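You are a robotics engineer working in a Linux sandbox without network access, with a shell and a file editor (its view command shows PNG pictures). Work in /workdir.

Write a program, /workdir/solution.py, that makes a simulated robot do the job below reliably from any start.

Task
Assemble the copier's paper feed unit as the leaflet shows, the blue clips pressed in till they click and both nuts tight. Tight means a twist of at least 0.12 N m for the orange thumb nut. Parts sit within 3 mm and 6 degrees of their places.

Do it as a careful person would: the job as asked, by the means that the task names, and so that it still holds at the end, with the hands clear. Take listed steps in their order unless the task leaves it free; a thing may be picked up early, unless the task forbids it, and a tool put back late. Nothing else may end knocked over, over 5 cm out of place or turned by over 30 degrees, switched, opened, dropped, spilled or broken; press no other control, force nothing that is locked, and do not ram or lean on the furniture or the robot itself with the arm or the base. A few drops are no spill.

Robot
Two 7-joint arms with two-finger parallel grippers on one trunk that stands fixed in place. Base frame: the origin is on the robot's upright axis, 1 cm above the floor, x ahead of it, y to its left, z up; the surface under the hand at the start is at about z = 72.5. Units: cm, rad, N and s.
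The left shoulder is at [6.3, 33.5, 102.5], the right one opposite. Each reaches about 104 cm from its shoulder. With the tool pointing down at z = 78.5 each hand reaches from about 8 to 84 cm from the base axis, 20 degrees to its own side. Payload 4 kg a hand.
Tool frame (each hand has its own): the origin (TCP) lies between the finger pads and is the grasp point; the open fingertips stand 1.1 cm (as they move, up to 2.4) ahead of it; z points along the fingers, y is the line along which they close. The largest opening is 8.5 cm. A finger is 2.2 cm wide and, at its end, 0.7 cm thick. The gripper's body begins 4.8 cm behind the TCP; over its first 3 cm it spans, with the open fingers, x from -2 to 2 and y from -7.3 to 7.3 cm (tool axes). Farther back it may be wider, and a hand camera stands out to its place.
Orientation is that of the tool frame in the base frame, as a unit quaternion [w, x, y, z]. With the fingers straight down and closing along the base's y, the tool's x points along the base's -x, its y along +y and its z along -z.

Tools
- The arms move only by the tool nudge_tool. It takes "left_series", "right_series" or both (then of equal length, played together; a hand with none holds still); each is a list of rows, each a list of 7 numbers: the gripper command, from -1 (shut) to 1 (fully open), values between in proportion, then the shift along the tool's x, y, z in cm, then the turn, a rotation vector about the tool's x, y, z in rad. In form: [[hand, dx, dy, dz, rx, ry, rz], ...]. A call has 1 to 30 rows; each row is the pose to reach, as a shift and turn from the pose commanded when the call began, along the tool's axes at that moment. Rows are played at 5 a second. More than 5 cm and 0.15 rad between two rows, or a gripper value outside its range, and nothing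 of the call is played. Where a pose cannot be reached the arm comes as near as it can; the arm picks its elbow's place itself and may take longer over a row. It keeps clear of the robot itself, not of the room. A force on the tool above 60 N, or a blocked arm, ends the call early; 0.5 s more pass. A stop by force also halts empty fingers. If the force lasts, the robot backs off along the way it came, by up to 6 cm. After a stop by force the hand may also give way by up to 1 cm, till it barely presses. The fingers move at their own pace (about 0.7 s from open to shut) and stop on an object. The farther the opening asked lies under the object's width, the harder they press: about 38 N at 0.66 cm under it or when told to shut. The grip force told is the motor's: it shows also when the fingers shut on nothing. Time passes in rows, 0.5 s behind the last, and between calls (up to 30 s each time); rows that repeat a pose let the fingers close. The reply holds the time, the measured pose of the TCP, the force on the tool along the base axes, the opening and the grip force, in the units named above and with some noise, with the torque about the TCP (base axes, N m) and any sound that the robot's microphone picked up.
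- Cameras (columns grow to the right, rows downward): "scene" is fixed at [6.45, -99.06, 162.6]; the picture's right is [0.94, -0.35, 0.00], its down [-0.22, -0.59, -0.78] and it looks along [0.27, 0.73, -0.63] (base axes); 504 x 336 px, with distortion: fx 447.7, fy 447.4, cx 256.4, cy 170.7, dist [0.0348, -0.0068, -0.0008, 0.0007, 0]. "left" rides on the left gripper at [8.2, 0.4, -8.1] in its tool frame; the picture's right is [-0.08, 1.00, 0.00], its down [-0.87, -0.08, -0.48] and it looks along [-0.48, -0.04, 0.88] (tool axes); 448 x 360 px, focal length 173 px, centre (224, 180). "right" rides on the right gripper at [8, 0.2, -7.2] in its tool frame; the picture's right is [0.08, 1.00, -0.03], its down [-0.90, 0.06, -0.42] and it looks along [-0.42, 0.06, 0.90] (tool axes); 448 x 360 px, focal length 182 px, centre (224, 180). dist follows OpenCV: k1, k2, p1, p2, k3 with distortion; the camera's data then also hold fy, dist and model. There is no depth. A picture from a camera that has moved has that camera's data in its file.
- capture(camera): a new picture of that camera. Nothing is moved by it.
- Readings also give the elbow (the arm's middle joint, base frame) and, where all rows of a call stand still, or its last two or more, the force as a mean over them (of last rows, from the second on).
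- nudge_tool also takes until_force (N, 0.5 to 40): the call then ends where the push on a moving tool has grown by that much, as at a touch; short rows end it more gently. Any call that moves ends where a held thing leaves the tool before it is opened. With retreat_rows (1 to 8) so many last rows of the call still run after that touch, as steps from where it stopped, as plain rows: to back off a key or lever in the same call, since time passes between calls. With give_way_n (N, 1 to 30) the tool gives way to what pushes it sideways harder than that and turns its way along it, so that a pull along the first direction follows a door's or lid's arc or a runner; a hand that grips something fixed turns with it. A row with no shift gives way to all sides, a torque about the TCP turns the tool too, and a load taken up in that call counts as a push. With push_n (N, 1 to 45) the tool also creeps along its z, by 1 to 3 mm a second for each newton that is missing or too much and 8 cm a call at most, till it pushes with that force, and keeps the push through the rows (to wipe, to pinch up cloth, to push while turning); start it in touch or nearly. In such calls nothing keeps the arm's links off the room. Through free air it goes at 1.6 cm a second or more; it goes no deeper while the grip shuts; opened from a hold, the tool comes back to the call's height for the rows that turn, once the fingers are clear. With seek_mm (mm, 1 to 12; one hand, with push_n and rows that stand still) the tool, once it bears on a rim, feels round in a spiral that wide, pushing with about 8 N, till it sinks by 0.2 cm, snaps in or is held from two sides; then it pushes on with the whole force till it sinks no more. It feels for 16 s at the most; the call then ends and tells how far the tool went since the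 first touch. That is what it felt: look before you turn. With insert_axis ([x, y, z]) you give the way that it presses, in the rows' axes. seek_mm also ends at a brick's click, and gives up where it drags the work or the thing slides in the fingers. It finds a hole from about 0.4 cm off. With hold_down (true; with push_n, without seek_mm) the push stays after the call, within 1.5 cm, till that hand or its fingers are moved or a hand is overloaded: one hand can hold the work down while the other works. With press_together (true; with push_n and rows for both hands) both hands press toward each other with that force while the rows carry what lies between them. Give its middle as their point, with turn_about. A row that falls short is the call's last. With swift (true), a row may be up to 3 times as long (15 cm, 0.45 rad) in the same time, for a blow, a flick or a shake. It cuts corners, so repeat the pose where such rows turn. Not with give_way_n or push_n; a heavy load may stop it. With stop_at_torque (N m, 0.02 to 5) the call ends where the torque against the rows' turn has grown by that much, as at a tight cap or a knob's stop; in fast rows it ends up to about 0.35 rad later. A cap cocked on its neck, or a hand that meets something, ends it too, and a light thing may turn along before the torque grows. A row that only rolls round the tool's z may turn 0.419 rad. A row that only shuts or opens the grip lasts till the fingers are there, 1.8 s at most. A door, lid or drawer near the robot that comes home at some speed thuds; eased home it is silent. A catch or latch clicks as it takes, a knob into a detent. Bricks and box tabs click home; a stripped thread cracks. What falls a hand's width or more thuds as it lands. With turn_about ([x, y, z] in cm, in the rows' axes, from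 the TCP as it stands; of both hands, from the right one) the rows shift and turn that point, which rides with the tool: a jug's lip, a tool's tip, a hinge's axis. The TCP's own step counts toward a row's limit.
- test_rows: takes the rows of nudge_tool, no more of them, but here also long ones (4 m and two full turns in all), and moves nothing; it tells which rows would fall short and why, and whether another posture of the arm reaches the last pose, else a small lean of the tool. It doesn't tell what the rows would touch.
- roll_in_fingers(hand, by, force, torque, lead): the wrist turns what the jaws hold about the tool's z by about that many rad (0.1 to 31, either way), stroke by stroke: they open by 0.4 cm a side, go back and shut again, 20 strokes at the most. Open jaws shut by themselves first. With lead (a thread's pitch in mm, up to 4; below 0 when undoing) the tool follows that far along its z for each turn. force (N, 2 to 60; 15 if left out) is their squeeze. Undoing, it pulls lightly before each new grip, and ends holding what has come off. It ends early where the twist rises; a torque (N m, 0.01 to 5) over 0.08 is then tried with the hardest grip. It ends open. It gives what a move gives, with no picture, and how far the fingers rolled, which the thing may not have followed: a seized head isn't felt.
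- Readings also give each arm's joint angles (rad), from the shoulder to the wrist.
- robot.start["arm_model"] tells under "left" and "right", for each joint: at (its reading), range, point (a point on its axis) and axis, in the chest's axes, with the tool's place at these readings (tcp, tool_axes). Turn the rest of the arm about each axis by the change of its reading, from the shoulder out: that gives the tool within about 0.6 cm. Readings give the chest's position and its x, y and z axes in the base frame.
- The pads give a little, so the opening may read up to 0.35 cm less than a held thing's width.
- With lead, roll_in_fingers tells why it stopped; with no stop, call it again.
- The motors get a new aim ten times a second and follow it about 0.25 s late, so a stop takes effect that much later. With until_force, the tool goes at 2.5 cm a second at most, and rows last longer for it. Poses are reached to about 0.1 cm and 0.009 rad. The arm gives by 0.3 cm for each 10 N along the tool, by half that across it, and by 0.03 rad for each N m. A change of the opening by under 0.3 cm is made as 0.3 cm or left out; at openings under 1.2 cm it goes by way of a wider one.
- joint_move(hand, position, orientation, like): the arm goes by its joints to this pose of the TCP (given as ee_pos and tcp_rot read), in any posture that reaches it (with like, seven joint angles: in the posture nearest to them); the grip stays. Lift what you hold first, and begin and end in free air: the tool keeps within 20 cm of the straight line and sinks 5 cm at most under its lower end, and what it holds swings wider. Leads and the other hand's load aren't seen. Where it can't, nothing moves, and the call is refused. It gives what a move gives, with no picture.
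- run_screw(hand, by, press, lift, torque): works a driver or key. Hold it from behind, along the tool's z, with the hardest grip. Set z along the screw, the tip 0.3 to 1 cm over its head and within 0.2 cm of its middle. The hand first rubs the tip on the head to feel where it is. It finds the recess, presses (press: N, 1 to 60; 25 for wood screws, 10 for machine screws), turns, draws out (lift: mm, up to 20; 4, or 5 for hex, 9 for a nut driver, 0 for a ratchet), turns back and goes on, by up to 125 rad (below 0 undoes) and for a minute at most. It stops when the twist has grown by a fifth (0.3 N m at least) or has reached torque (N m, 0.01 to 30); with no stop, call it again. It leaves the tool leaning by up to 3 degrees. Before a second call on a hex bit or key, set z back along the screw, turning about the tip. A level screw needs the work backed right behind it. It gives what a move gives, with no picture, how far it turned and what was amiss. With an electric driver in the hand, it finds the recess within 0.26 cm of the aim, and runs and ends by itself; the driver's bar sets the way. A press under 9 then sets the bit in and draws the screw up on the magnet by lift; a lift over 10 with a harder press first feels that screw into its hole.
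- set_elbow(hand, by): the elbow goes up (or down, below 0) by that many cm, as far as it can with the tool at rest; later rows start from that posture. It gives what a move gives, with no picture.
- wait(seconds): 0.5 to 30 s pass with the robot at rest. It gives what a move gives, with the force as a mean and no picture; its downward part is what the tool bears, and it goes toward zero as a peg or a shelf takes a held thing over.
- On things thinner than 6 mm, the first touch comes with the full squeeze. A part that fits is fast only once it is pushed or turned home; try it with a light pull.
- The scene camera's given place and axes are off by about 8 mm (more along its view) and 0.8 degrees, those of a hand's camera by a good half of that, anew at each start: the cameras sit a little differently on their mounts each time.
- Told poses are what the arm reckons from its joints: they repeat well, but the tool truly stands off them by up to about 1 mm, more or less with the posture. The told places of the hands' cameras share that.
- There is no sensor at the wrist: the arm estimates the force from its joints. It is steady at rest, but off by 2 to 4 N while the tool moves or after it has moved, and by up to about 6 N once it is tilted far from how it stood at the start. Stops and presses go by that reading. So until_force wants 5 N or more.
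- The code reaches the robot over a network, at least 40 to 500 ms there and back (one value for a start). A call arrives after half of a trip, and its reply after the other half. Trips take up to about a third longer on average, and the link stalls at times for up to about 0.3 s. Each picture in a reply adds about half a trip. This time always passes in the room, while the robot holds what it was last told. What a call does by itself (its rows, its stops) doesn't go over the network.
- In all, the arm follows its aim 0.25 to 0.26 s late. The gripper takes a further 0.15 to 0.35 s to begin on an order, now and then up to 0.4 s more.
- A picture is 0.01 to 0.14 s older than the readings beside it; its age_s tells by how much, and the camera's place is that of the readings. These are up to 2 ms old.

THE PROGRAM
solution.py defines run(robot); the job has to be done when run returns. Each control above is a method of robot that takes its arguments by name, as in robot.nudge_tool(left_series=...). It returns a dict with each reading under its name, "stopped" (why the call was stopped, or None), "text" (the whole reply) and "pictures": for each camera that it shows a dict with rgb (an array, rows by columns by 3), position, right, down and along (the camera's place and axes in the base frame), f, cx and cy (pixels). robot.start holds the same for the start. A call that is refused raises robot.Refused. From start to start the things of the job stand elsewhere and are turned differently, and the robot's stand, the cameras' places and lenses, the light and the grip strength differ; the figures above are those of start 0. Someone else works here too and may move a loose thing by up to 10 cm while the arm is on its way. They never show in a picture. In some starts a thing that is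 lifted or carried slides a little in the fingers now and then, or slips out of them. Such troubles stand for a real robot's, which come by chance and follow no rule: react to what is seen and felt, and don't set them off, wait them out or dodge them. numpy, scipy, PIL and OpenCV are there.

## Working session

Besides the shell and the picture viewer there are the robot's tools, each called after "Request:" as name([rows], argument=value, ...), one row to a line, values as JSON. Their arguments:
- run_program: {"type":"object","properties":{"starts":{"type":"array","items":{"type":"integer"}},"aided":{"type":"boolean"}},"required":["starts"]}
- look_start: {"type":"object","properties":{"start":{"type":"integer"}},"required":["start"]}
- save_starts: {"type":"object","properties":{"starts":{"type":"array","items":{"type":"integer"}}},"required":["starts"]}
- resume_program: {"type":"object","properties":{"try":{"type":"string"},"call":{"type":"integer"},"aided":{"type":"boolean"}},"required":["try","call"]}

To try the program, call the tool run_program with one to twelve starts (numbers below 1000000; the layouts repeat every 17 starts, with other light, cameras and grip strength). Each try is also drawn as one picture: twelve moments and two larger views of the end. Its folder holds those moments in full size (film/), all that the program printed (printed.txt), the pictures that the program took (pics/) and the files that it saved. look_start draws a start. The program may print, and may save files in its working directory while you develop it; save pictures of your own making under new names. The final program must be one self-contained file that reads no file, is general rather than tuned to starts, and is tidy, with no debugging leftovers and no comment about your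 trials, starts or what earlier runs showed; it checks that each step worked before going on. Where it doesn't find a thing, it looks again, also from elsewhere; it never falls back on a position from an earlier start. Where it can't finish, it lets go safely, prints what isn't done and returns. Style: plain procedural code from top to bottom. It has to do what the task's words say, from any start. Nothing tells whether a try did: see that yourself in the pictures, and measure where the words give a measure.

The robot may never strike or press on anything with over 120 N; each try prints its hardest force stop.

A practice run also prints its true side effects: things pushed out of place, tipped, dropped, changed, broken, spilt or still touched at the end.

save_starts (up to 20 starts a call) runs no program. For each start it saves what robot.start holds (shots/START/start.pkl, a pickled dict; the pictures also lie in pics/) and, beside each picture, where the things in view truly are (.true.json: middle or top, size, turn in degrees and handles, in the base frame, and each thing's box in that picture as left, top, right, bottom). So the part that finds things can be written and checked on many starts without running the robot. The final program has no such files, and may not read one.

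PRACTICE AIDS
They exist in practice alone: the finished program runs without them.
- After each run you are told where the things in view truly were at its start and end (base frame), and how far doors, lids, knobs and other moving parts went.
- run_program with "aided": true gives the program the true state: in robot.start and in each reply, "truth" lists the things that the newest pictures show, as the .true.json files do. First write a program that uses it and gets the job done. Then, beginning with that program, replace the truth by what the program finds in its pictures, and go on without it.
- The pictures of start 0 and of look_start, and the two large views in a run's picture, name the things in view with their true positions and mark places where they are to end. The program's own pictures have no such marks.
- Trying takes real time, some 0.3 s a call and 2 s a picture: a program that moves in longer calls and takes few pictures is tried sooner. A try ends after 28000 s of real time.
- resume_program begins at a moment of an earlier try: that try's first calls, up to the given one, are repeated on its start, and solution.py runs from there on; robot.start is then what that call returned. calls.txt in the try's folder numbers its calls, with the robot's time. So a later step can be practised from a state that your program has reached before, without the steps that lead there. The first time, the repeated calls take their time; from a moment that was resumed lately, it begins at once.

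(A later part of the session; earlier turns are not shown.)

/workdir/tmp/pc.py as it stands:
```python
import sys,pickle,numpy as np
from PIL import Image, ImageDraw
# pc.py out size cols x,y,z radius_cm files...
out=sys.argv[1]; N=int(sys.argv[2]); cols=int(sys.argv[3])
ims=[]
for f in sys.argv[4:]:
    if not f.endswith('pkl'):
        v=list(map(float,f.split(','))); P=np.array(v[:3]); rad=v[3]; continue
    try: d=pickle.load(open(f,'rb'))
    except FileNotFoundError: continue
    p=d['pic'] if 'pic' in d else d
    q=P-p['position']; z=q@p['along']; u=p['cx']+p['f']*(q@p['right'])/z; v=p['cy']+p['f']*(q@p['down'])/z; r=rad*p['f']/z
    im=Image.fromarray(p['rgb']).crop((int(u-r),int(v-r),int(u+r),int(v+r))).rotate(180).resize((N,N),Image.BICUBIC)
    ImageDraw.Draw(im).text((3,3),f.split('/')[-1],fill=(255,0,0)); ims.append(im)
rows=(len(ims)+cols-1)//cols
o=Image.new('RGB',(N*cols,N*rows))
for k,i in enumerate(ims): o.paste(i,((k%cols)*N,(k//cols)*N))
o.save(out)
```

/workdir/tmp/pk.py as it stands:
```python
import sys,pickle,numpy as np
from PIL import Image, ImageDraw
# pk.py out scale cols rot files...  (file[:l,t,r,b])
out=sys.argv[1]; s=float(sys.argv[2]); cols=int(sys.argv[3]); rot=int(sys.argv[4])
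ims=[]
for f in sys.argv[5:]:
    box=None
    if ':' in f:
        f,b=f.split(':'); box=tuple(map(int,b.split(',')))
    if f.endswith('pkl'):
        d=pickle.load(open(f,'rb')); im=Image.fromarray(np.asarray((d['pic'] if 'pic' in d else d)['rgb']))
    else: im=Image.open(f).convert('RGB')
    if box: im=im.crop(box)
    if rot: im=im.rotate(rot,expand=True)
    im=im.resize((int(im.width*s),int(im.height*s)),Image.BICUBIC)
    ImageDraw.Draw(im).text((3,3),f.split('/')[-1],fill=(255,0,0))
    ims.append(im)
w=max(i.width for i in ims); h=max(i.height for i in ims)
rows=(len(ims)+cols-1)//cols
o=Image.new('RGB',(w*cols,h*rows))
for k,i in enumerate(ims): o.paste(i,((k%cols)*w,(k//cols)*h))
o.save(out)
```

View /workdir/tmp/a.png

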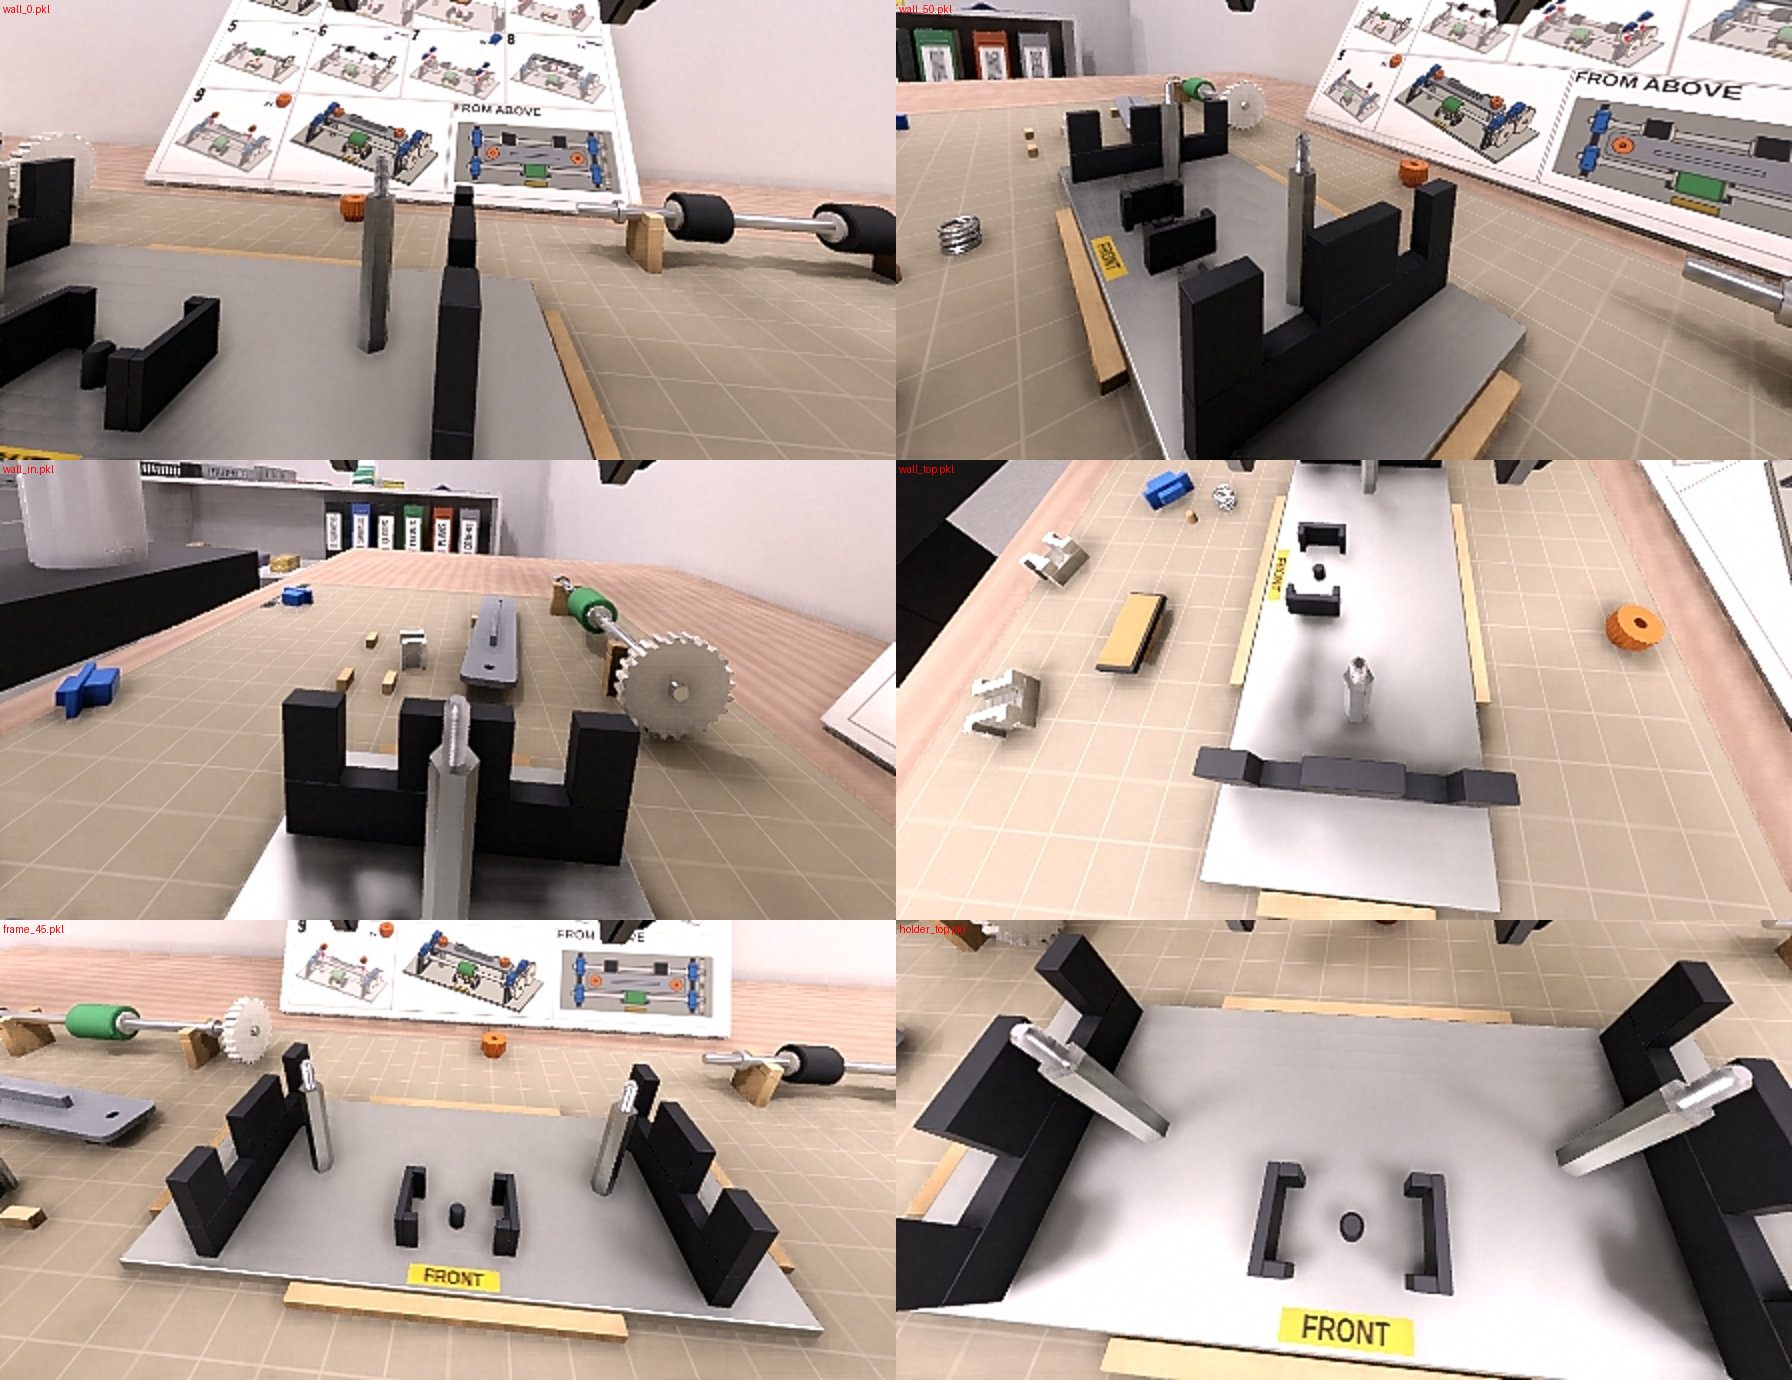

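View /workdir/tmp/b.png

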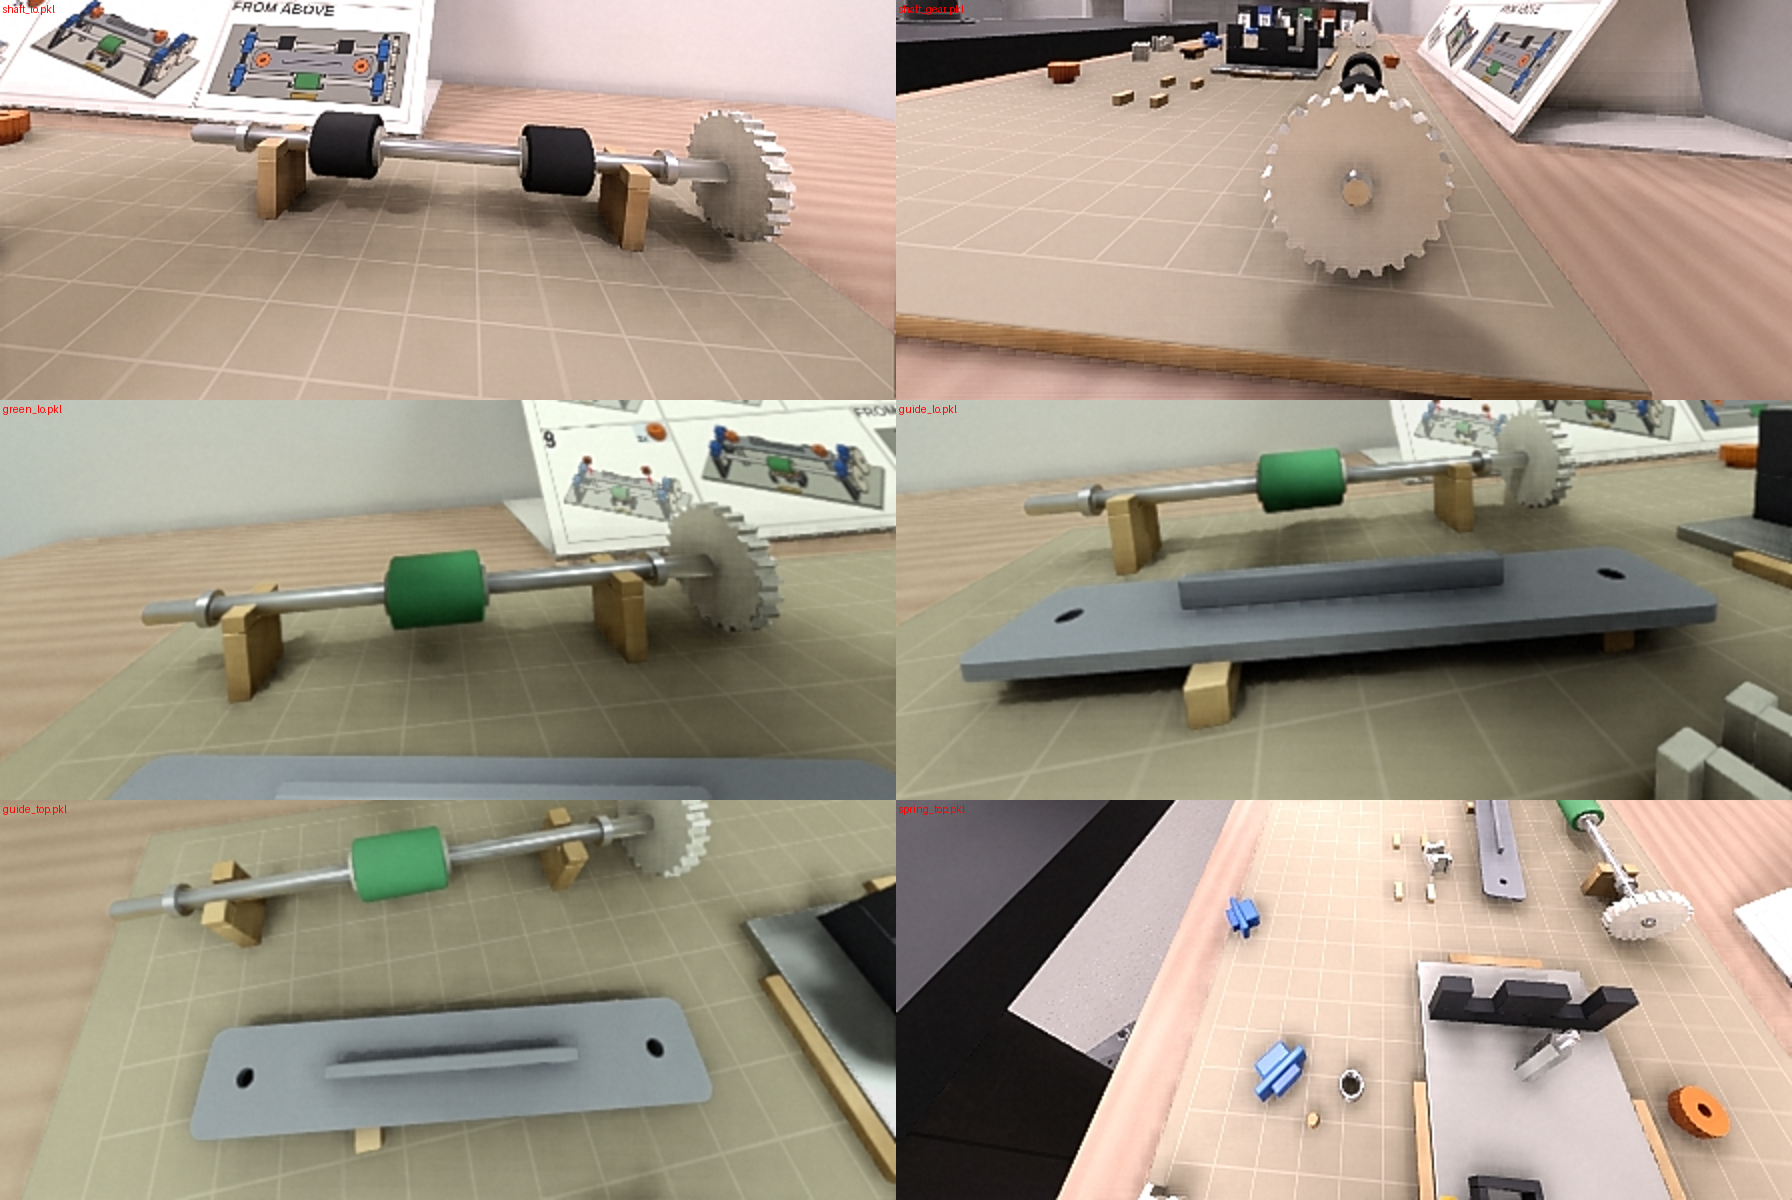

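Request:
save_starts(starts=[17,18,19,22,25,34,39,42,1000,1001,1002,1003,50004,50005,50006,50007,999008,999009,999010,999011])

```text
shots/17: start.pkl, pics/000_scene.true.json, pics/000_right.true.json, pics/000_left.true.json
shots/18: start.pkl, pics/000_scene.true.json, pics/000_right.true.json, pics/000_left.true.json
shots/19: start.pkl, pics/000_scene.true.json, pics/000_right.true.json, pics/000_left.true.json
shots/22: start.pkl, pics/000_scene.true.json, pics/000_right.true.json, pics/000_left.true.json
shots/25: start.pkl, pics/000_scene.true.json, pics/000_right.true.json, pics/000_left.true.json
shots/34: start.pkl, pics/000_scene.true.json, pics/000_right.true.json, pics/000_left.true.json
shots/39: start.pkl, pics/000_scene.true.json, pics/000_right.true.json, pics/000_left.true.json
shots/42: start.pkl, pics/000_scene.true.json, pics/000_right.true.json, pics/000_left.true.json
shots/1000: start.pkl, pics/000_scene.true.json, pics/000_right.true.json, pics/000_left.true.json
shots/1001: start.pkl, pics/000_scene.true.json, pics/000_right.true.json, pics/000_left.true.json
shots/1002: start.pkl, pics/000_scene.true.json, pics/000_right.true.json, pics/000_left.true.json
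shots/1003: start.pkl, pics/000_scene.true.json, pics/000_right.true.json, pics/000_left.true.json
shots/50004: start.pkl, pics/000_scene.true.json, pics/000_right.true.json, pics/000_left.true.json
shots/50005: start.pkl, pics/000_scene.true.json, pics/000_right.true.json, pics/000_left.true.json
shots/50006: start.pkl, pics/000_scene.true.json, pics/000_right.true.json, pics/000_left.true.json
shots/50007: start.pkl, pics/000_scene.true.json, pics/000_right.true.json, pics/000_left.true.json
shots/999008: start.pkl, pics/000_scene.true.json, pics/000_right.true.json, pics/000_left.true.json
shots/999009: start.pkl, pics/000_scene.true.json, pics/000_right.true.json, pics/000_left.true.json
shots/999010: start.pkl, pics/000_scene.true.json, pics/000_right.true.json, pics/000_left.true.json
shots/999011: start.pkl, pics/000_scene.true.json, pics/000_right.true.json, pics/000_left.true.json
```

```bash
cd /workdir && python3 -c "
import json,pickle,os
import numpy as np
for s in sorted(map(int,os.listdir('shots')),key=lambda s:(s%17,s)):
    seen={}
    for c in ['scene','left','right']:
        for t in json.load(open(f'shots/{s}/pics/000_{c}.true.json'))['things']:
            seen[(t['name'],tuple(t['centre']))]=t
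    d=pickle.load(open(f'shots/{s}/start.pkl','rb'))
    sp=[t for t in seen.values() if t['name']=='pad spring'][0]; g=[t for t in seen.values() if t['name'].startswith('green')][0]
    print(s%17,s,sp['centre'],g['size'][0],g['yaw'],d['pictures']['left']['f'],d['pictures']['right']['f'],'dist' in d['pictures']['left'],d['pictures']['scene']['position'].round(),np.round(d['right_ee_pos']))
d=pickle.load(open('runs/004_start0/spring_top.pkl','rb')); print(d['pose'],d['pic']['position'])
"
```

```text
0 0 [42.1, 3.9, 73.7] 21.8 -84.0 173.2 181.6 False [  6. -99. 163.] [ 50. -22. 100.]
0 17 [42.1, 3.9, 73.7] 21.8 -84.0 166.1 158.2 False [ 26.  -9. 180.] [ 51. -18. 102.]
0 34 [42.1, 3.9, 73.7] 21.8 -84.0 185.6 189.1 False [-11.  37. 154.] [ 45. -10. 106.]
0 1003 [42.1, 4.0, 73.7] 21.8 -84.0 183.9 164.0 False [ 25. -79. 135.] [ 43. -16. 105.]
1 1 [36.5, -17.2, 74.8] 21.5 92.0 155.2 188.2 False [  9. -81. 140.] [ 42. -35. 108.]
1 18 [36.5, -17.2, 74.8] 21.5 92.0 179.0 158.3 False [  7. -18. 178.] [ 45. -31. 107.]
2 2 [39.8, -10.5, 74.3] 22.2 90.0 167.1 153.8 False [ -2.  98. 160.] [ 51. -18. 102.]
2 19 [39.8, -10.5, 74.3] 22.2 90.0 177.1 160.4 False [ 15. -78. 136.] [ 53. -10. 100.]
3 3 [49.1, -12.6, 75.4] 21.9 -92.0 153.0 154.0 False [ 29. -74. 145.] [ 51. -19.  99.]
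3 999008 [49.1, -12.6, 75.4] 21.9 -92.0 158.6 159.4 False [ 22. -78. 136.] [ 48. -25. 105.]
4 4 [43.9, -1.6, 75.2] 21.2 95.0 164.8 176.0 False [ 17. -75. 141.] [ 44. -13. 106.]
4 999009 [43.9, -1.6, 75.2] 21.2 95.0 184.0 170.4 False [ 35. -77. 143.] [ 45. -10. 109.]
5 5 [37.2, 17.1, 75.1] 21.6 92.0 181.9 156.1 False [ 13.  82. 159.] [ 38.   1. 105.]
5 22 [37.2, 17.1, 75.1] 21.6 92.0 158.7 191.5 False [  5.  77. 145.] [ 37.   4. 103.]
5 39 [37.2, 17.1, 75.1] 21.6 92.0 191.1 157.4 False [ 11.  84. 152.] [ 38.   1. 105.]
5 999010 [37.2, 17.1, 75.1] 21.6 92.0 162.4 171.4 False [ -4.  87. 143.] [ 38.  -3. 106.]
6 6 [43.9, -6.6, 75.1] 22.3 84.0 179.1 160.3 False [ 19. -85. 136.] [ 48. -25. 104.]
6 999011 [43.9, -6.6, 75.1] 22.3 84.0 168.4 172.7 False [ 20. -83. 140.] [ 49. -24. 105.]
7 7 [37.2, -6.5, 75.1] 20.9 -95.0 189.0 157.4 False [ 14.  64. 155.] [ 38.  -2. 105.]
7 50004 [37.2, -6.5, 75.1] 20.9 -95.0 156.0 177.2 False [ 22.  28. 180.] [46. -6. 99.]
8 8 [42.0, -2.4, 74.5] 21.5 95.0 157.5 180.5 False [ 27. -73. 149.] [ 52. -15. 101.]
8 25 [42.0, -2.4, 74.5] 21.5 95.0 180.1 165.4 False [ 19.  -4. 180.] [ 50. -22. 100.]
8 42 [42.0, -2.4, 74.5] 21.5 95.0 161.2 156.3 False [ -8.  34. 160.] [ 50. -20.  99.]
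8 50005 [42.0, -2.4, 74.5] 21.5 95.0 185.1 170.6 False [ -2.  32. 165.] [ 50. -20. 100.]
9 9 [34.1, 6.9, 73.7] 21.0 87.0 159.2 167.3 False [ 15. -67. 149.] [ 43. -15. 106.]
9 50006 [34.1, 6.9, 73.7] 21.0 87.0 173.7 173.7 False [ 15. -80. 132.] [ 43. -17. 107.]
10 10 [50.1, 8.5, 75.1] 21.7 -84.0 162.0 167.9 False [ 11. -95. 165.] [ 44. -15. 106.]
10 50007 [50.1, 8.5, 75.1] 21.7 -84.0 156.6 186.8 False [ 35. -59. 159.] [ 43. -16. 109.]
11 11 [38.5, 3.4, 74.4] 21.7 -90.0 155.4 159.5 False [ 27. -79. 137.] [ 49. -24. 104.]
12 12 [42.0, -0.9, 74.8] 21.7 -93.0 179.4 190.1 False [ 30.  61. 154.] [ 50. -21. 102.]
13 13 [60.3, 6.2, 75.2] 20.9 84.0 166.5 178.7 False [ 17. -64. 140.] [ 44. -12. 106.]
14 14 [36.7, 17.6, 75.2] 22.2 -87.0 174.5 165.3 False [ 15. -56. 155.] [ 38.   2. 101.]
14 1000 [36.7, 17.6, 75.2] 22.2 -87.0 159.4 154.7 False [ 17. -59. 153.] [ 38.  -0. 106.]
15 15 [38.9, -5.7, 75.1] 21.9 97.0 152.3 175.8 False [ 13. -21. 178.] [ 53. -10. 101.]
15 1001 [38.9, -5.7, 75.1] 21.9 97.0 161.4 176.2 False [  1. -16. 176.] [ 46.  -7. 108.]
16 16 [32.8, 5.9, 73.8] 22.0 -94.0 190.4 155.6 False [ 11.  73. 134.] [ 45.  -9. 105.]
16 1002 [32.8, 5.9, 73.8] 22.0 -94.0 160.3 153.4 False [  8. -72. 138.] [ 43. -15. 108.]
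(array([41.42, 11.15, 89.92]), array([[ 8.74732344e-02, -9.95630489e-01, -3.26858242e-02],
       [-9.35251424e-01, -9.33779252e-02,  3.41445949e-01],
       [-3.43006132e-01,  7.02082144e-04, -9.39332902e-01]])) [42.2   1.08 93.92]
```

```bash
cd /workdir
cat > dev/eng0.py <<'E'
import numpy as np, cv2, pickle
from scipy.spatial.transform import Rotation as Rot
from scipy.optimize import least_squares
def unit(v): v=np.asarray(v,float); return v/np.maximum(np.linalg.norm(v,axis=-1,keepdims=True),1e-12)
def rv(v): return cv2.Rodrigues(np.asarray(v,float))[0]
def T(p=(0,0,0),R=None):
    M=np.eye(4); M[:3,3]=p
    if R is not None: M[:3,:3]=R
    return M
def Tv(x): return T(x[:3],rv(x[3:6]))
def ap(M,p): return np.asarray(p,float)@M[:3,:3].T+M[:3,3]
inv=np.linalg.inv
def prism(poly,lo,hi,axis=2):
    poly=np.asarray(poly,float); n=len(poly)
    lift=lambda q,z: np.roll(np.c_[q,np.full(n,z)],axis+1,1)
    e=np.roll(poly,-1,0)-poly
    side=lift(unit(np.c_[e[:,1],-e[:,0]]),0); up=lift(0*poly,1.)
    a,b=lift(poly,lo),lift(poly,hi)
    N=np.r_[side,up[:1],-up[:1]]; d=np.r_[(side*a).sum(1),hi,-lo]
    E=np.r_[np.stack([a,np.roll(a,-1,0),side,-up],1),np.stack([b,np.roll(b,-1,0),side,up],1),np.stack([a,b,side,np.roll(side,1,0)],1)]
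    return N,d,E
def box(x0,x1,y0,y1,z0,z1):
    x0,x1=sorted((x0,x1)); y0,y1=sorted((y0,y1))
    return prism([(x0,y0),(x1,y0),(x1,y1),(x0,y1)],z0,z1)
def rod(u,v,r,lo,hi,axis=2,n=20,phase=0):
    a=np.arange(n)*2*np.pi/n+phase
    return prism(np.c_[u+r*np.cos(a),v+r*np.sin(a)],min(lo,hi),max(lo,hi),axis)
def depth(m,p): return np.maximum.reduceat(p@m['N'].T-m['d'],m['first'],axis=1).min(1)
def model(solids,gap=0.15,like=None):
    m=dict(N=np.vstack([s[0] for s in solids]),d=np.concatenate([s[1] for s in solids]),first=np.cumsum([0]+[len(s[1]) for s in solids[:-1]]))
    E=np.vstack([s[2] for s in solids])
    if like is None:
        L=np.linalg.norm(E[:,1]-E[:,0],axis=1); cnt=np.where(L>0.04,np.maximum(1,np.round(L/gap)),0).astype(int)
        i=np.repeat(np.arange(len(E)),cnt); t=np.concatenate([(np.arange(c)+.5)/max(c,1) for c in cnt])[:,None]
        p=E[i,0]*(1-t)+E[i,1]*t
        ins=sum((depth(m,p+0.004*(a*E[i,2]+b*E[i,3]))<0).astype(int) for a,b in((1,1),(1,-1),(-1,1)))
        keep=(ins==0)|(ins==2)
        m['i'],m['t'],m['concave']=i[keep],t[keep],ins[keep]==2
    else: m['i'],m['t'],m['concave']=like['i'],like['t'],like['concave']
    i,t=m['i'],m['t']
    m['solid']=np.repeat(np.arange(len(solids)),[len(s[2]) for s in solids])[i]
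    m['p']=E[i,0]*(1-t)+E[i,1]*t; m['dir']=unit(E[i,1]-E[i,0]); m['n1']=E[i,2]; m['n2']=E[i,3]
    m['smooth']=(m['n1']*m['n2']).sum(1)>0.8
    return m
def hidden(m,p,eye,shrink=0.003):
    a=p@m['N'].T-m['d']+shrink; b=(eye-p)@m['N'].T; b[np.abs(b)<1e-9]=1e-9; t=-a/b
    en=np.maximum.reduceat(np.where(b<0,t,0),m['first'],axis=1); ex=np.minimum.reduceat(np.where(b>0,t,1),m['first'],axis=1)
    return (en<ex).any(1)
def proj(f,q): return q[...,:2]/np.maximum(q[...,2:],0.5)*f+[223.5,179.5]
def outline(m,M,f):
    """M: model->camera. visible sample idx, uv, normal, on-silhouette flag"""
    eye=inv(M)[:3,3]; v=unit(eye-m['p']); a=(v*m['n1']).sum(1); b=(v*m['n2']).sum(1)
    q=ap(M,m['p']); uv=proj(f,q)
    ok=np.where(m['smooth'],a*b<0,(a>0)|(b>0)|m['concave'])&(q[:,2]>2)&(uv>4).all(1)&(uv<[443,355]).all(1)
    i=np.flatnonzero(ok); i=i[~hidden(m,m['p'][i],eye)]
    t=unit(proj(f,ap(M,m['p'][i]+0.01*m['dir'][i]))-uv[i]); n=np.c_[t[:,1],-t[:,0]]
    o=unit(m['n1'][i]+m['n2'][i])
    sg=np.sign(((proj(f,ap(M,m['p'][i]+0.01*o))-uv[i])*n).sum(1)+1e-12); n*=sg[:,None]
    far=m['p'][i]+0.05*o; far=eye+(far-eye)*5
    sil=(a[i]*b[i]<0)&~m['concave'][i]&~hidden(m,far,eye)
    return i,uv[i],n,sil
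def search(img,uv,n,R):
    s=np.arange(-R-1,R+1.01,0.5); t=np.c_[-n[:,1],n[:,0]]
    prof=0
    for k in (-1,0,1):
        g=(uv+k*t*0.8)[:,None]+s[None,:,None]*n[:,None]
        prof=prof+cv2.remap(img,g.astype(np.float32),None,cv2.INTER_CUBIC,borderMode=cv2.BORDER_REPLICATE)/3
    dv=prof[:,2:]-prof[:,:-2]; g=np.linalg.norm(dv,axis=2)/1.73; s=s[1:-1]
    pk=(g[:,1:-1]>=g[:,2:])&(g[:,1:-1]>g[:,:-2])
    sc=g[:,1:-1]*pk*np.exp(-0.5*(s[1:-1]/R)**2*1.5)
    j=sc.argmax(1)+1; r=np.arange(len(uv))
    a,b,c=g[r,j-1],g[r,j],g[r,j+1]
    off=s[j]+0.25*(a-c)/np.minimum(a-2*b+c,-1e-6)*(sc.max(1)>0)
    return off,b*(sc.max(1)>0),np.sign(dv[r,j].sum(1))
def load(f):
    d=pickle.load(open(f,'rb')); p=d['pic']
    C=np.array([p['right'],p['down'],p['along']]).T; u,_,vt=np.linalg.svd(C)
    return dict(name=f.split('/')[-1],rgb=p['rgb'],img=cv2.GaussianBlur(p['rgb'].astype(np.float32),(0,0),0.5),f=p['f'],told=T(p['position'],u@vt),tool=T(*d['pose']),w=d['w'],truth=d['truth'])
def draw(v,items,s=4,box=None):
    im=cv2.resize(v['rgb'],None,fx=s,fy=s,interpolation=cv2.INTER_CUBIC)
    allp=[]
    for m,M in items:
        i,uv,n,sil=outline(m,M,v['f']); allp.append(uv)
        for p,k in zip(uv,sil): cv2.circle(im,tuple(np.round(((p+.5)*s-.5)*16).astype(int)),16,(255,0,0) if k else (0,255,0),-1,cv2.LINE_AA,4)
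    if box=='auto':
        p=np.vstack(allp)
        if len(p):
            lo=np.maximum(p.min(0)-8,0); hi=p.max(0)+8; im=im[int(lo[1]*s):int(hi[1]*s),int(lo[0]*s):int(hi[0]*s)]
    return im[::-1,::-1]
def sheet(ims,cols,out,W=None,H=None):
    W=W or max(i.shape[1] for i in ims); H=H or max(i.shape[0] for i in ims)
    o=np.zeros((H*((len(ims)+cols-1)//cols),W*cols,3),np.uint8)
    for k,i in enumerate(ims):
        s=min(W/i.shape[1],H/i.shape[0]); i=cv2.resize(i,(int(i.shape[1]*s),int(i.shape[0]*s)),interpolation=cv2.INTER_AREA if s<1 else cv2.INTER_CUBIC)
        o[k//cols*H:k//cols*H+i.shape[0],k%cols*W:k%cols*W+i.shape[1]]=i
    cv2.imwrite(out,o[...,::-1])
def bundle(views,build,P,prior,radii,gap=0.2,select=None,verbose=True):
    """build(P)-> solids, [model->camera per view]. P dict of params, prior dict name->sigma"""
    names=list(prior); P0=dict(P); P=dict(P); sig=np.array([prior[k] for k in names])
    for R in radii:
        solids,Ms=build(P); m=model(solids,gap); obs=[]
        for v,M in zip(views,Ms):
            i,uv,n,sil=outline(m,M,v['f'])
            k=uv[:,1]<v.get('vmax',212)
            if select: k&=select(m,i,uv,n,sil,M,v,R)
            i,uv,n=i[k],uv[k],n[k]
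            if not len(i): obs.append((i,uv,n,np.zeros(0),np.zeros(0))); continue
            off,g,pol=search(v['img'],uv,n,R)
            obs.append((i,uv+n*off[:,None],n,np.clip((g-3)/25,0,1),pol))
        def res(Q):
            solids,Ms=build(Q); mm=model(solids,like=m)
            return np.concatenate([((proj(v['f']*(1+Q.get('df',0)),ap(M,mm['p'][i]))+[Q.get('cx',0),Q.get('cy',0)]-t)*n).sum(1)-pol*Q.get('bias',0) for v,M,(i,t,n,w,pol) in zip(views,Ms,obs)])
        w0=np.concatenate([o[3] for o in obs]); r=res(P)
        J=np.array([(res({**P,k:P[k]+1e-5})-r)/1e-5 for k in names]).T
        x0=np.array([P[k]-P0[k] for k in names]); dx=np.zeros(len(names)); c=max(0.25,R/5)
        for it in range(8):
            e=r+J@dx; w=w0/(1+(e/(c*(3 if it<2 else 1)))**2)/0.5**2
            H=J.T@(J*w[:,None])+np.diag(sig**-2); dx=-np.linalg.solve(H,J.T@(w*r)+x0/sig**2)
        for k,d in zip(names,dx): P[k]+=d
        e=r+J@dx
    if verbose:
        print('R',R,'n',len(r),'med',np.median(np.abs(e[w0>.5])))
        sd=np.sqrt(np.diag(inv(H)))
        print('  '.join(f'{k}={P[k]:.4f}({s:.3f})' for k,s in zip(names,sd) if not k.startswith('_')))
    return P
E
cat > dev/fit_frame.py <<'E'
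from eng0 import *
d='../runs/004_start0/'
views=[load(d+n+'.pkl') for n in 'frame_top frame_45 holder_top wall_top wall_in wall_50 wall_0 spring_top'.split()]
SH=dict(L=12.3,W=5.0,t=0.4,wx=9.1,wt=0.4,wy=4.5,wh=5.2,sy=2.3,sw=0.8,sz=2.6,px=6.5,pr=0.5,ph=5.0,sr=0.25,sh=6.45,bx0=2.0,bx1=2.3,bl=1.5,by=1.25,by0=0.95,bh=2.0,gr=0.25,gh=1.0,py=-2.3)
def frame(P):
    g=type('G',(),P); S=[]
    for a in (-1,1):
        x0,x1=a*(g.wx-g.wt),a*(g.wx+g.wt)
        S+=[box(x0,x1,-g.wy,g.wy,g.t,g.sz),box(x0,x1,-g.sy+g.sw,g.sy-g.sw,g.t,g.wh)]+[box(x0,x1,b*(g.sy+g.sw),b*g.wy,g.sz-.01,g.wh) for b in(-1,1)]
        S+=[box(a*g.bx0,a*g.bx1,g.py-g.by,g.py+g.by,g.t,g.bh)]+[box(a*g.bl,a*(g.bx0+.01),g.py+b*g.by0,g.py+b*g.by,g.t,g.bh) for b in(-1,1)]
    S+=[rod(0,g.py,g.gr,g.t,g.gh)]
    S+=[box(-g.L,g.L,-g.W,g.W,0,g.t)]
    for a in (-1,1): S+=[rod(a*g.px,0,g.pr,g.t,g.ph,n=6),rod(a*g.px,0,g.sr,g.ph,g.sh)]
    return S
def build(P):
    F=T([P['x'],P['y'],P['z']],rv([P['ax'],P['ay'],0])@rv([0,0,P['yaw']])); C=Tv([P[f'c{k}'] for k in range(6)])
    return frame(P),[inv(T([P[f'_{j}_{k}'] for k in range(3)])@v['told']@C@T(R=rv([P[f'_{j}_{k}'] for k in range(3,6)])))@F for j,v in enumerate(views)]
P=dict(SH,x=51.5,y=-0.4,z=73.12,yaw=np.radians(-84),ax=0,ay=0,bias=0,df=0,cx=0,cy=0,**{f'c{k}':0 for k in range(6)},**{f'_{j}_{k}':0 for j in range(len(views)) for k in range(6)})
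def sel(m,i,uv,n,sil,M,v,R):
    mb=model(frame(Pc)[:15],5); eye=inv(M)[:3,3]; far=m['p'][i]+0.05*unit(m['n1'][i]+m['n2'][i]); far=eye+(far-eye)*5
    return (m['solid'][i]<15)&(~hidden(mb,far,eye)|(R<1.3))
if __name__=='__main__':
    pr=dict(x=1,y=1,z=.2,yaw=.1,c0=.5,c1=.5,c2=1,c3=.01,c4=.01,c5=.01)
    P['c2']=0.8; Pc=P
    P=bundle(views,build,P,pr,[14,12,10,8,6],select=sel)
    pr.update({k:0.3 for k in 'wx wt wy wh sy sw sz bx0 bx1 bl by by0 bh gr gh py'.split()}); Pc=P
    P=bundle(views,build,P,pr,[7,6,5,4,3,2],select=sel); Pc=P
    pr.update({f'_{j}_{k}':0.04 if k<3 else 0.001 for j in range(len(views)) for k in range(6)},bias=.3,df=.01,cx=1,cy=1,ax=.01,ay=.01)
    P=bundle(views,build,P,pr,[2,1.5,1.5],select=sel)
    for j,v in enumerate(views): print(v['name'],np.round([P[f'_{j}_{k}'] for k in range(6)],4))
    pickle.dump(P,open('frameP.pkl','wb'))
    S,Ms=build(P); m=model(S,0.2)
    sheet([draw(v,[(m,M)],3,'auto') for v,M in zip(views,Ms)][:6],2,'../tmp/a.png',900,480)
E
cd dev && time python3 fit_frame.py
```

```text
R 6 n 2531 med 2.1043464495889457
x=51.0300(0.003)  y=0.1370(0.003)  z=73.8172(0.006)  yaw=-1.5137(0.000)  c0=0.5571(0.005)  c1=1.0270(0.006)  c2=0.3467(0.006)  c3=0.0317(0.000)  c4=-0.0249(0.000)  c5=0.0462(0.000)
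R 2 n 1478 med 0.33544202516714217
x=50.8515(0.006)  y=0.5274(0.006)  z=73.9013(0.013)  yaw=-1.4872(0.000)  c0=0.9495(0.010)  c1=0.1170(0.013)  c2=0.3887(0.011)  c3=-0.0114(0.001)  c4=-0.0180(0.001)  c5=0.0156(0.000)  wx=9.0198(0.007)  wt=0.3620(0.009)  wy=4.5116(0.007)  wh=4.7284(0.024)  sy=2.3882(0.007)  sw=0.7519(0.008)  sz=2.2136(0.126)  bx0=2.3921(0.014)  bx1=2.3000(0.300)  bl=1.3019(0.006)  by=1.1697(0.005)  by0=0.9204(0.006)  bh=1.5299(0.024)  gr=0.2757(0.006)  gh=0.7211(0.041)  py=-2.4687(0.006)
R 1.5 n 2543 med 0.2819608582451104
x=50.8222(0.024)  y=0.5588(0.025)  z=73.8909(0.042)  yaw=-1.4838(0.002)  c0=1.0100(0.030)  c1=0.0941(0.042)  c2=0.5334(0.043)  c3=-0.0065(0.003)  c4=-0.0095(0.002)  c5=0.0153(0.002)  wx=8.9966(0.020)  wt=0.3852(0.004)  wy=4.4741(0.013)  wh=4.8121(0.016)  sy=2.3902(0.008)  sw=0.7799(0.006)  sz=2.1702(0.022)  bx0=2.2856(0.023)  bx1=2.1884(0.036)  bl=1.2929(0.008)  by=1.1742(0.007)  by0=0.9112(0.007)  bh=1.4408(0.025)  gr=0.2805(0.005)  gh=0.5361(0.046)  py=-2.4637(0.010)  bias=0.0718(0.033)  df=-0.0051(0.002)  cx=1.6208(0.322)  cy=-0.1040(0.545)  ax=-0.0023(0.002)  ay=0.0006(0.002)
frame_top.pkl [ 0.0174 -0.0068  0.0201 -0.      0.0002 -0.0002]
frame_45.pkl [ 0.0205 -0.0028 -0.0286  0.0001  0.0002  0.0002]
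holder_top.pkl [-0.0293 -0.0232 -0.0307  0.0004 -0.0004  0.    ]
wall_top.pkl [ 0.0108 -0.0287  0.0005  0.0007  0.     -0.0001]
wall_in.pkl [ 0.0165 -0.0114 -0.0164  0.0001 -0.0001 -0.0003]
wall_50.pkl [ 0.0261 -0.0004  0.0763 -0.0009 -0.0005  0.0003]
wall_0.pkl [-0.0333  0.0481 -0.0112  0.0001  0.0002  0.0001]
spring_top.pkl [-0.0286  0.0251 -0.0094 -0.0005  0.0004 -0.0001]
real	0m4.017s
user	0m6.220s
sys	0m0.376s
```

View /workdir/tmp/a.png

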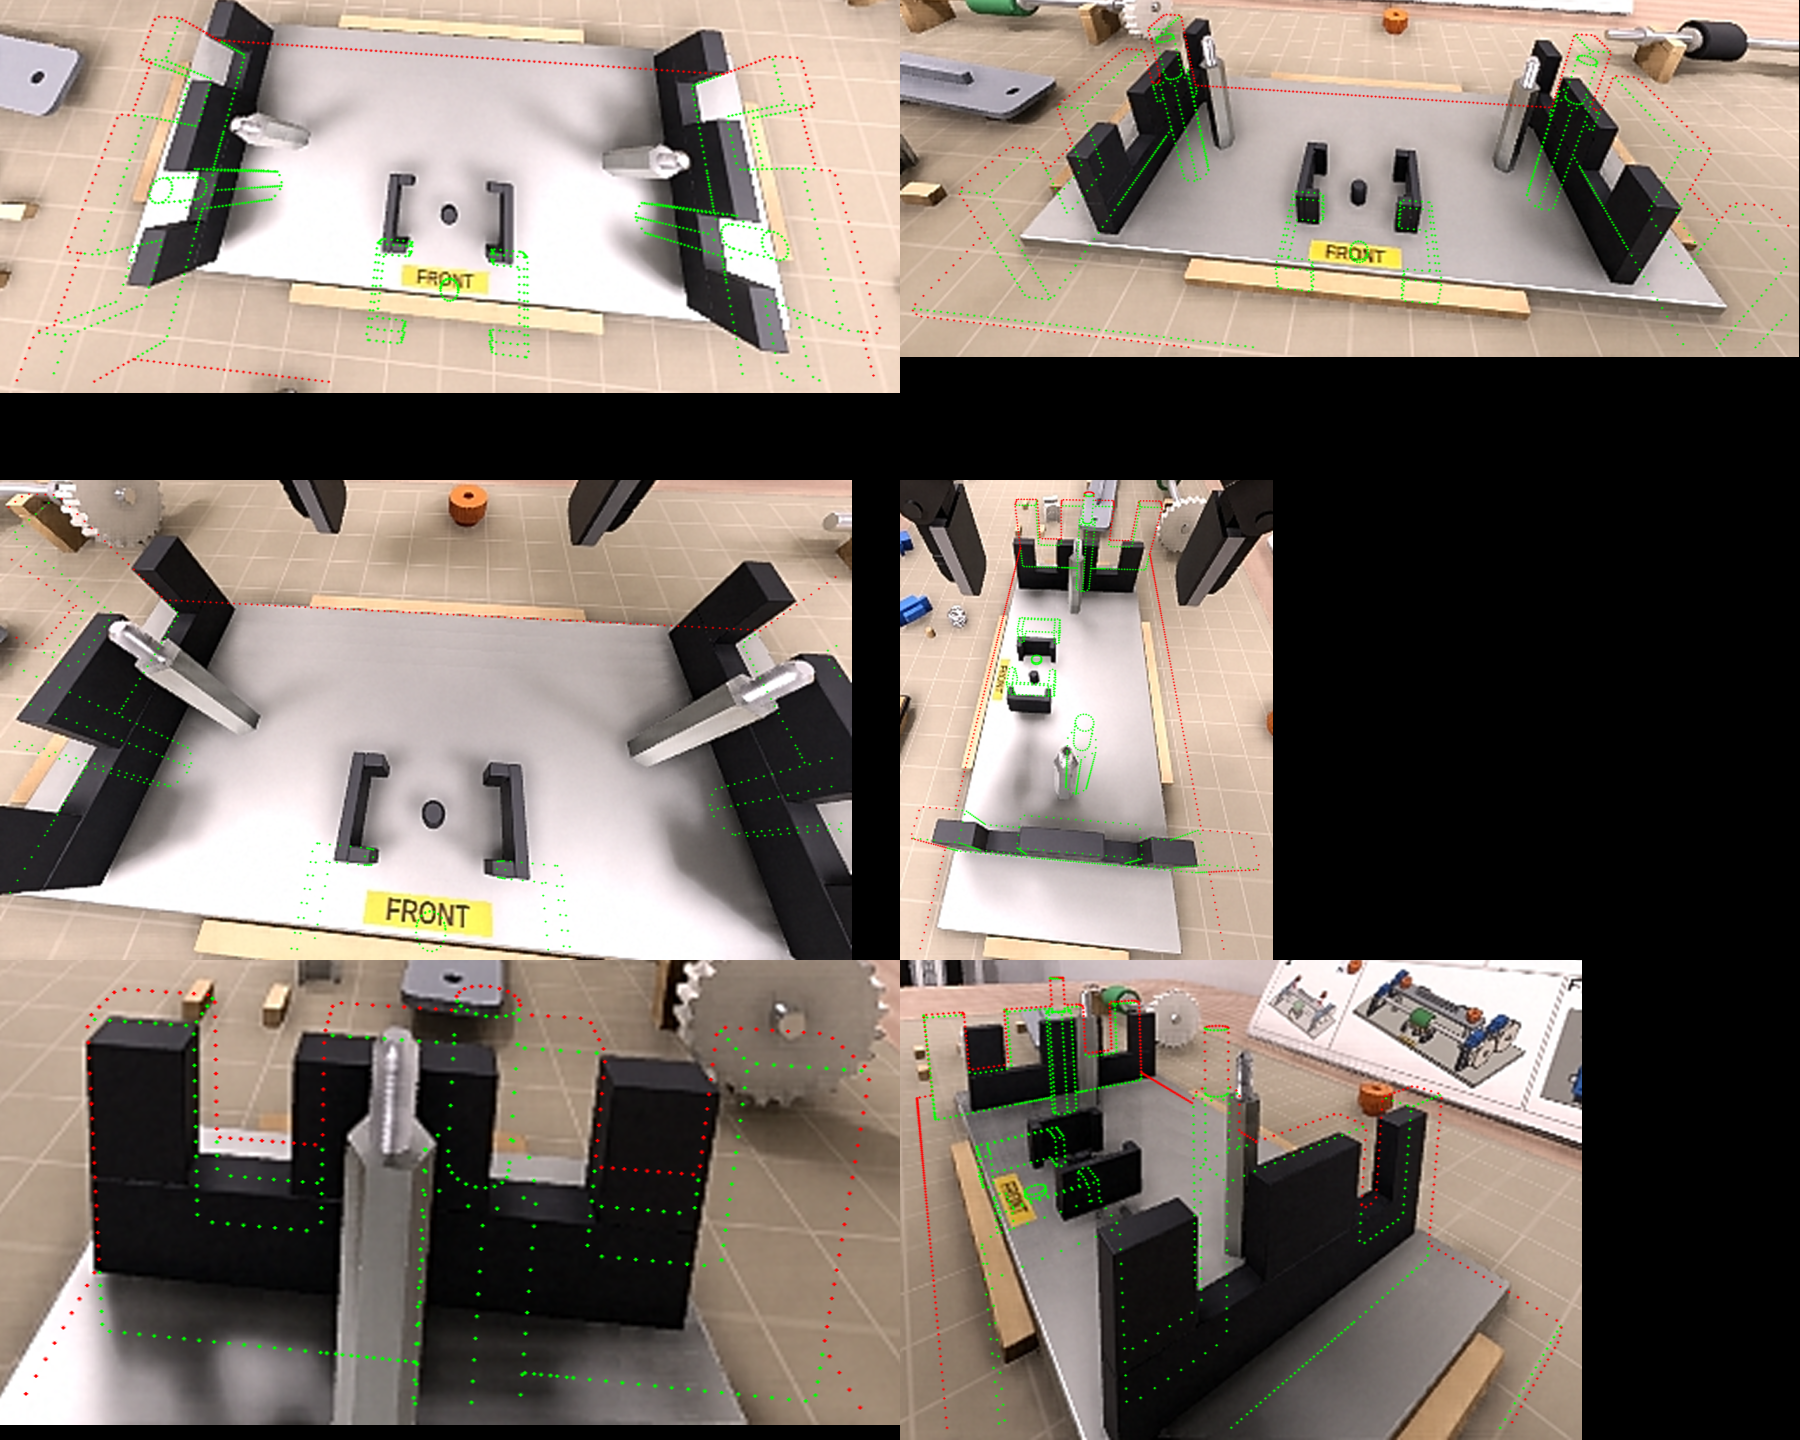

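```bash
cd /workdir/dev && sed -i "s/P\['c2'\]=0.8/P['c2']=-0.7; P['wh']=4.8; P['bh']=1.8/; s/pr=dict(x=1,y=1,z=.2,yaw=.1,c0=.5,c1=.5,c2=1,c3=.01,c4=.01,c5=.01)/P['c2']=-.7; P['wh']=4.8; Pc=P; P=bundle(views,build,P,dict(c0=.5,c1=.5,c2=1),[14,12,10,8],select=sel); pr=dict(x=1,y=1,z=.2,yaw=.1,c0=.5,c1=.5,c2=1,c3=.01,c4=.01,c5=.01)/; s/P=bundle(views,build,P,pr,\[14,12,10,8,6\],select=sel)//" fit_frame.py && OPENBLAS_NUM_THREADS=1 python3 fit_frame.py
```

```text
R 8 n 2916 med 1.3688319953055834
c0=-0.0370(0.001)  c1=0.0878(0.002)  c2=-1.9905(0.002)
R 2 n 1660 med 0.39822184153741635
x=51.6141(0.005)  y=-0.1701(0.006)  z=73.0376(0.013)  yaw=-1.4510(0.000)  c0=0.0650(0.009)  c1=0.1532(0.015)  c2=-1.3278(0.010)  c3=0.0134(0.001)  c4=0.0099(0.001)  c5=-0.0121(0.001)  wx=9.2512(0.008)  wt=0.3975(0.008)  wy=4.6302(0.008)  wh=4.0837(0.024)  sy=2.5016(0.062)  sw=1.0121(0.062)  sz=2.4485(0.014)  bx0=1.9910(0.010)  bx1=1.9743(0.008)  bl=1.5162(0.007)  by=1.6515(0.010)  by0=1.3343(0.008)  bh=2.0395(0.012)  gr=0.2780(0.014)  gh=0.9205(0.024)  py=-2.7513(0.008)
R 1.5 n 3111 med 0.2349455443660005
x=51.5033(0.025)  y=-0.1710(0.026)  z=72.8397(0.045)  yaw=-1.4532(0.002)  c0=0.2374(0.031)  c1=0.0830(0.044)  c2=-1.2186(0.049)  c3=0.0049(0.003)  c4=0.0124(0.002)  c5=-0.0095(0.001)  wx=9.1912(0.020)  wt=0.3941(0.004)  wy=4.5811(0.013)  wh=4.3731(0.015)  sy=2.4704(0.009)  sw=0.9822(0.007)  sz=2.6433(0.018)  bx0=1.9889(0.010)  bx1=1.9752(0.010)  bl=1.4988(0.008)  by=1.7103(0.008)  by0=1.3390(0.012)  bh=2.2114(0.014)  gr=0.2653(0.020)  gh=0.9597(0.053)  py=-2.6892(0.010)  bias=0.0156(0.034)  df=-0.0083(0.002)  cx=1.7529(0.247)  cy=0.7649(0.483)  ax=0.0156(0.002)  ay=0.0048(0.002)
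frame_top.pkl [-0.0403  0.0362  0.0168  0.0001  0.0005 -0.0003]
frame_45.pkl [ 0.053   0.0321 -0.0253 -0.0003  0.0003 -0.001 ]
holder_top.pkl [ 0.0366 -0.0099  0.0011  0.0001 -0.0007  0.0012]
wall_top.pkl [-0.0212  0.0387  0.0644 -0.0009  0.0003 -0.0003]
wall_in.pkl [-0.0218  0.0401  0.0337 -0.0005  0.0001 -0.0001]
wall_50.pkl [ 0.0012 -0.011  -0.016   0.0006 -0.0002  0.0001]
wall_0.pkl [-0.0271 -0.0678 -0.0321  0.0001 -0.0001  0.0001]
spring_top.pkl [ 0.0197 -0.0584 -0.0347  0.0007 -0.0002  0.0003]
```

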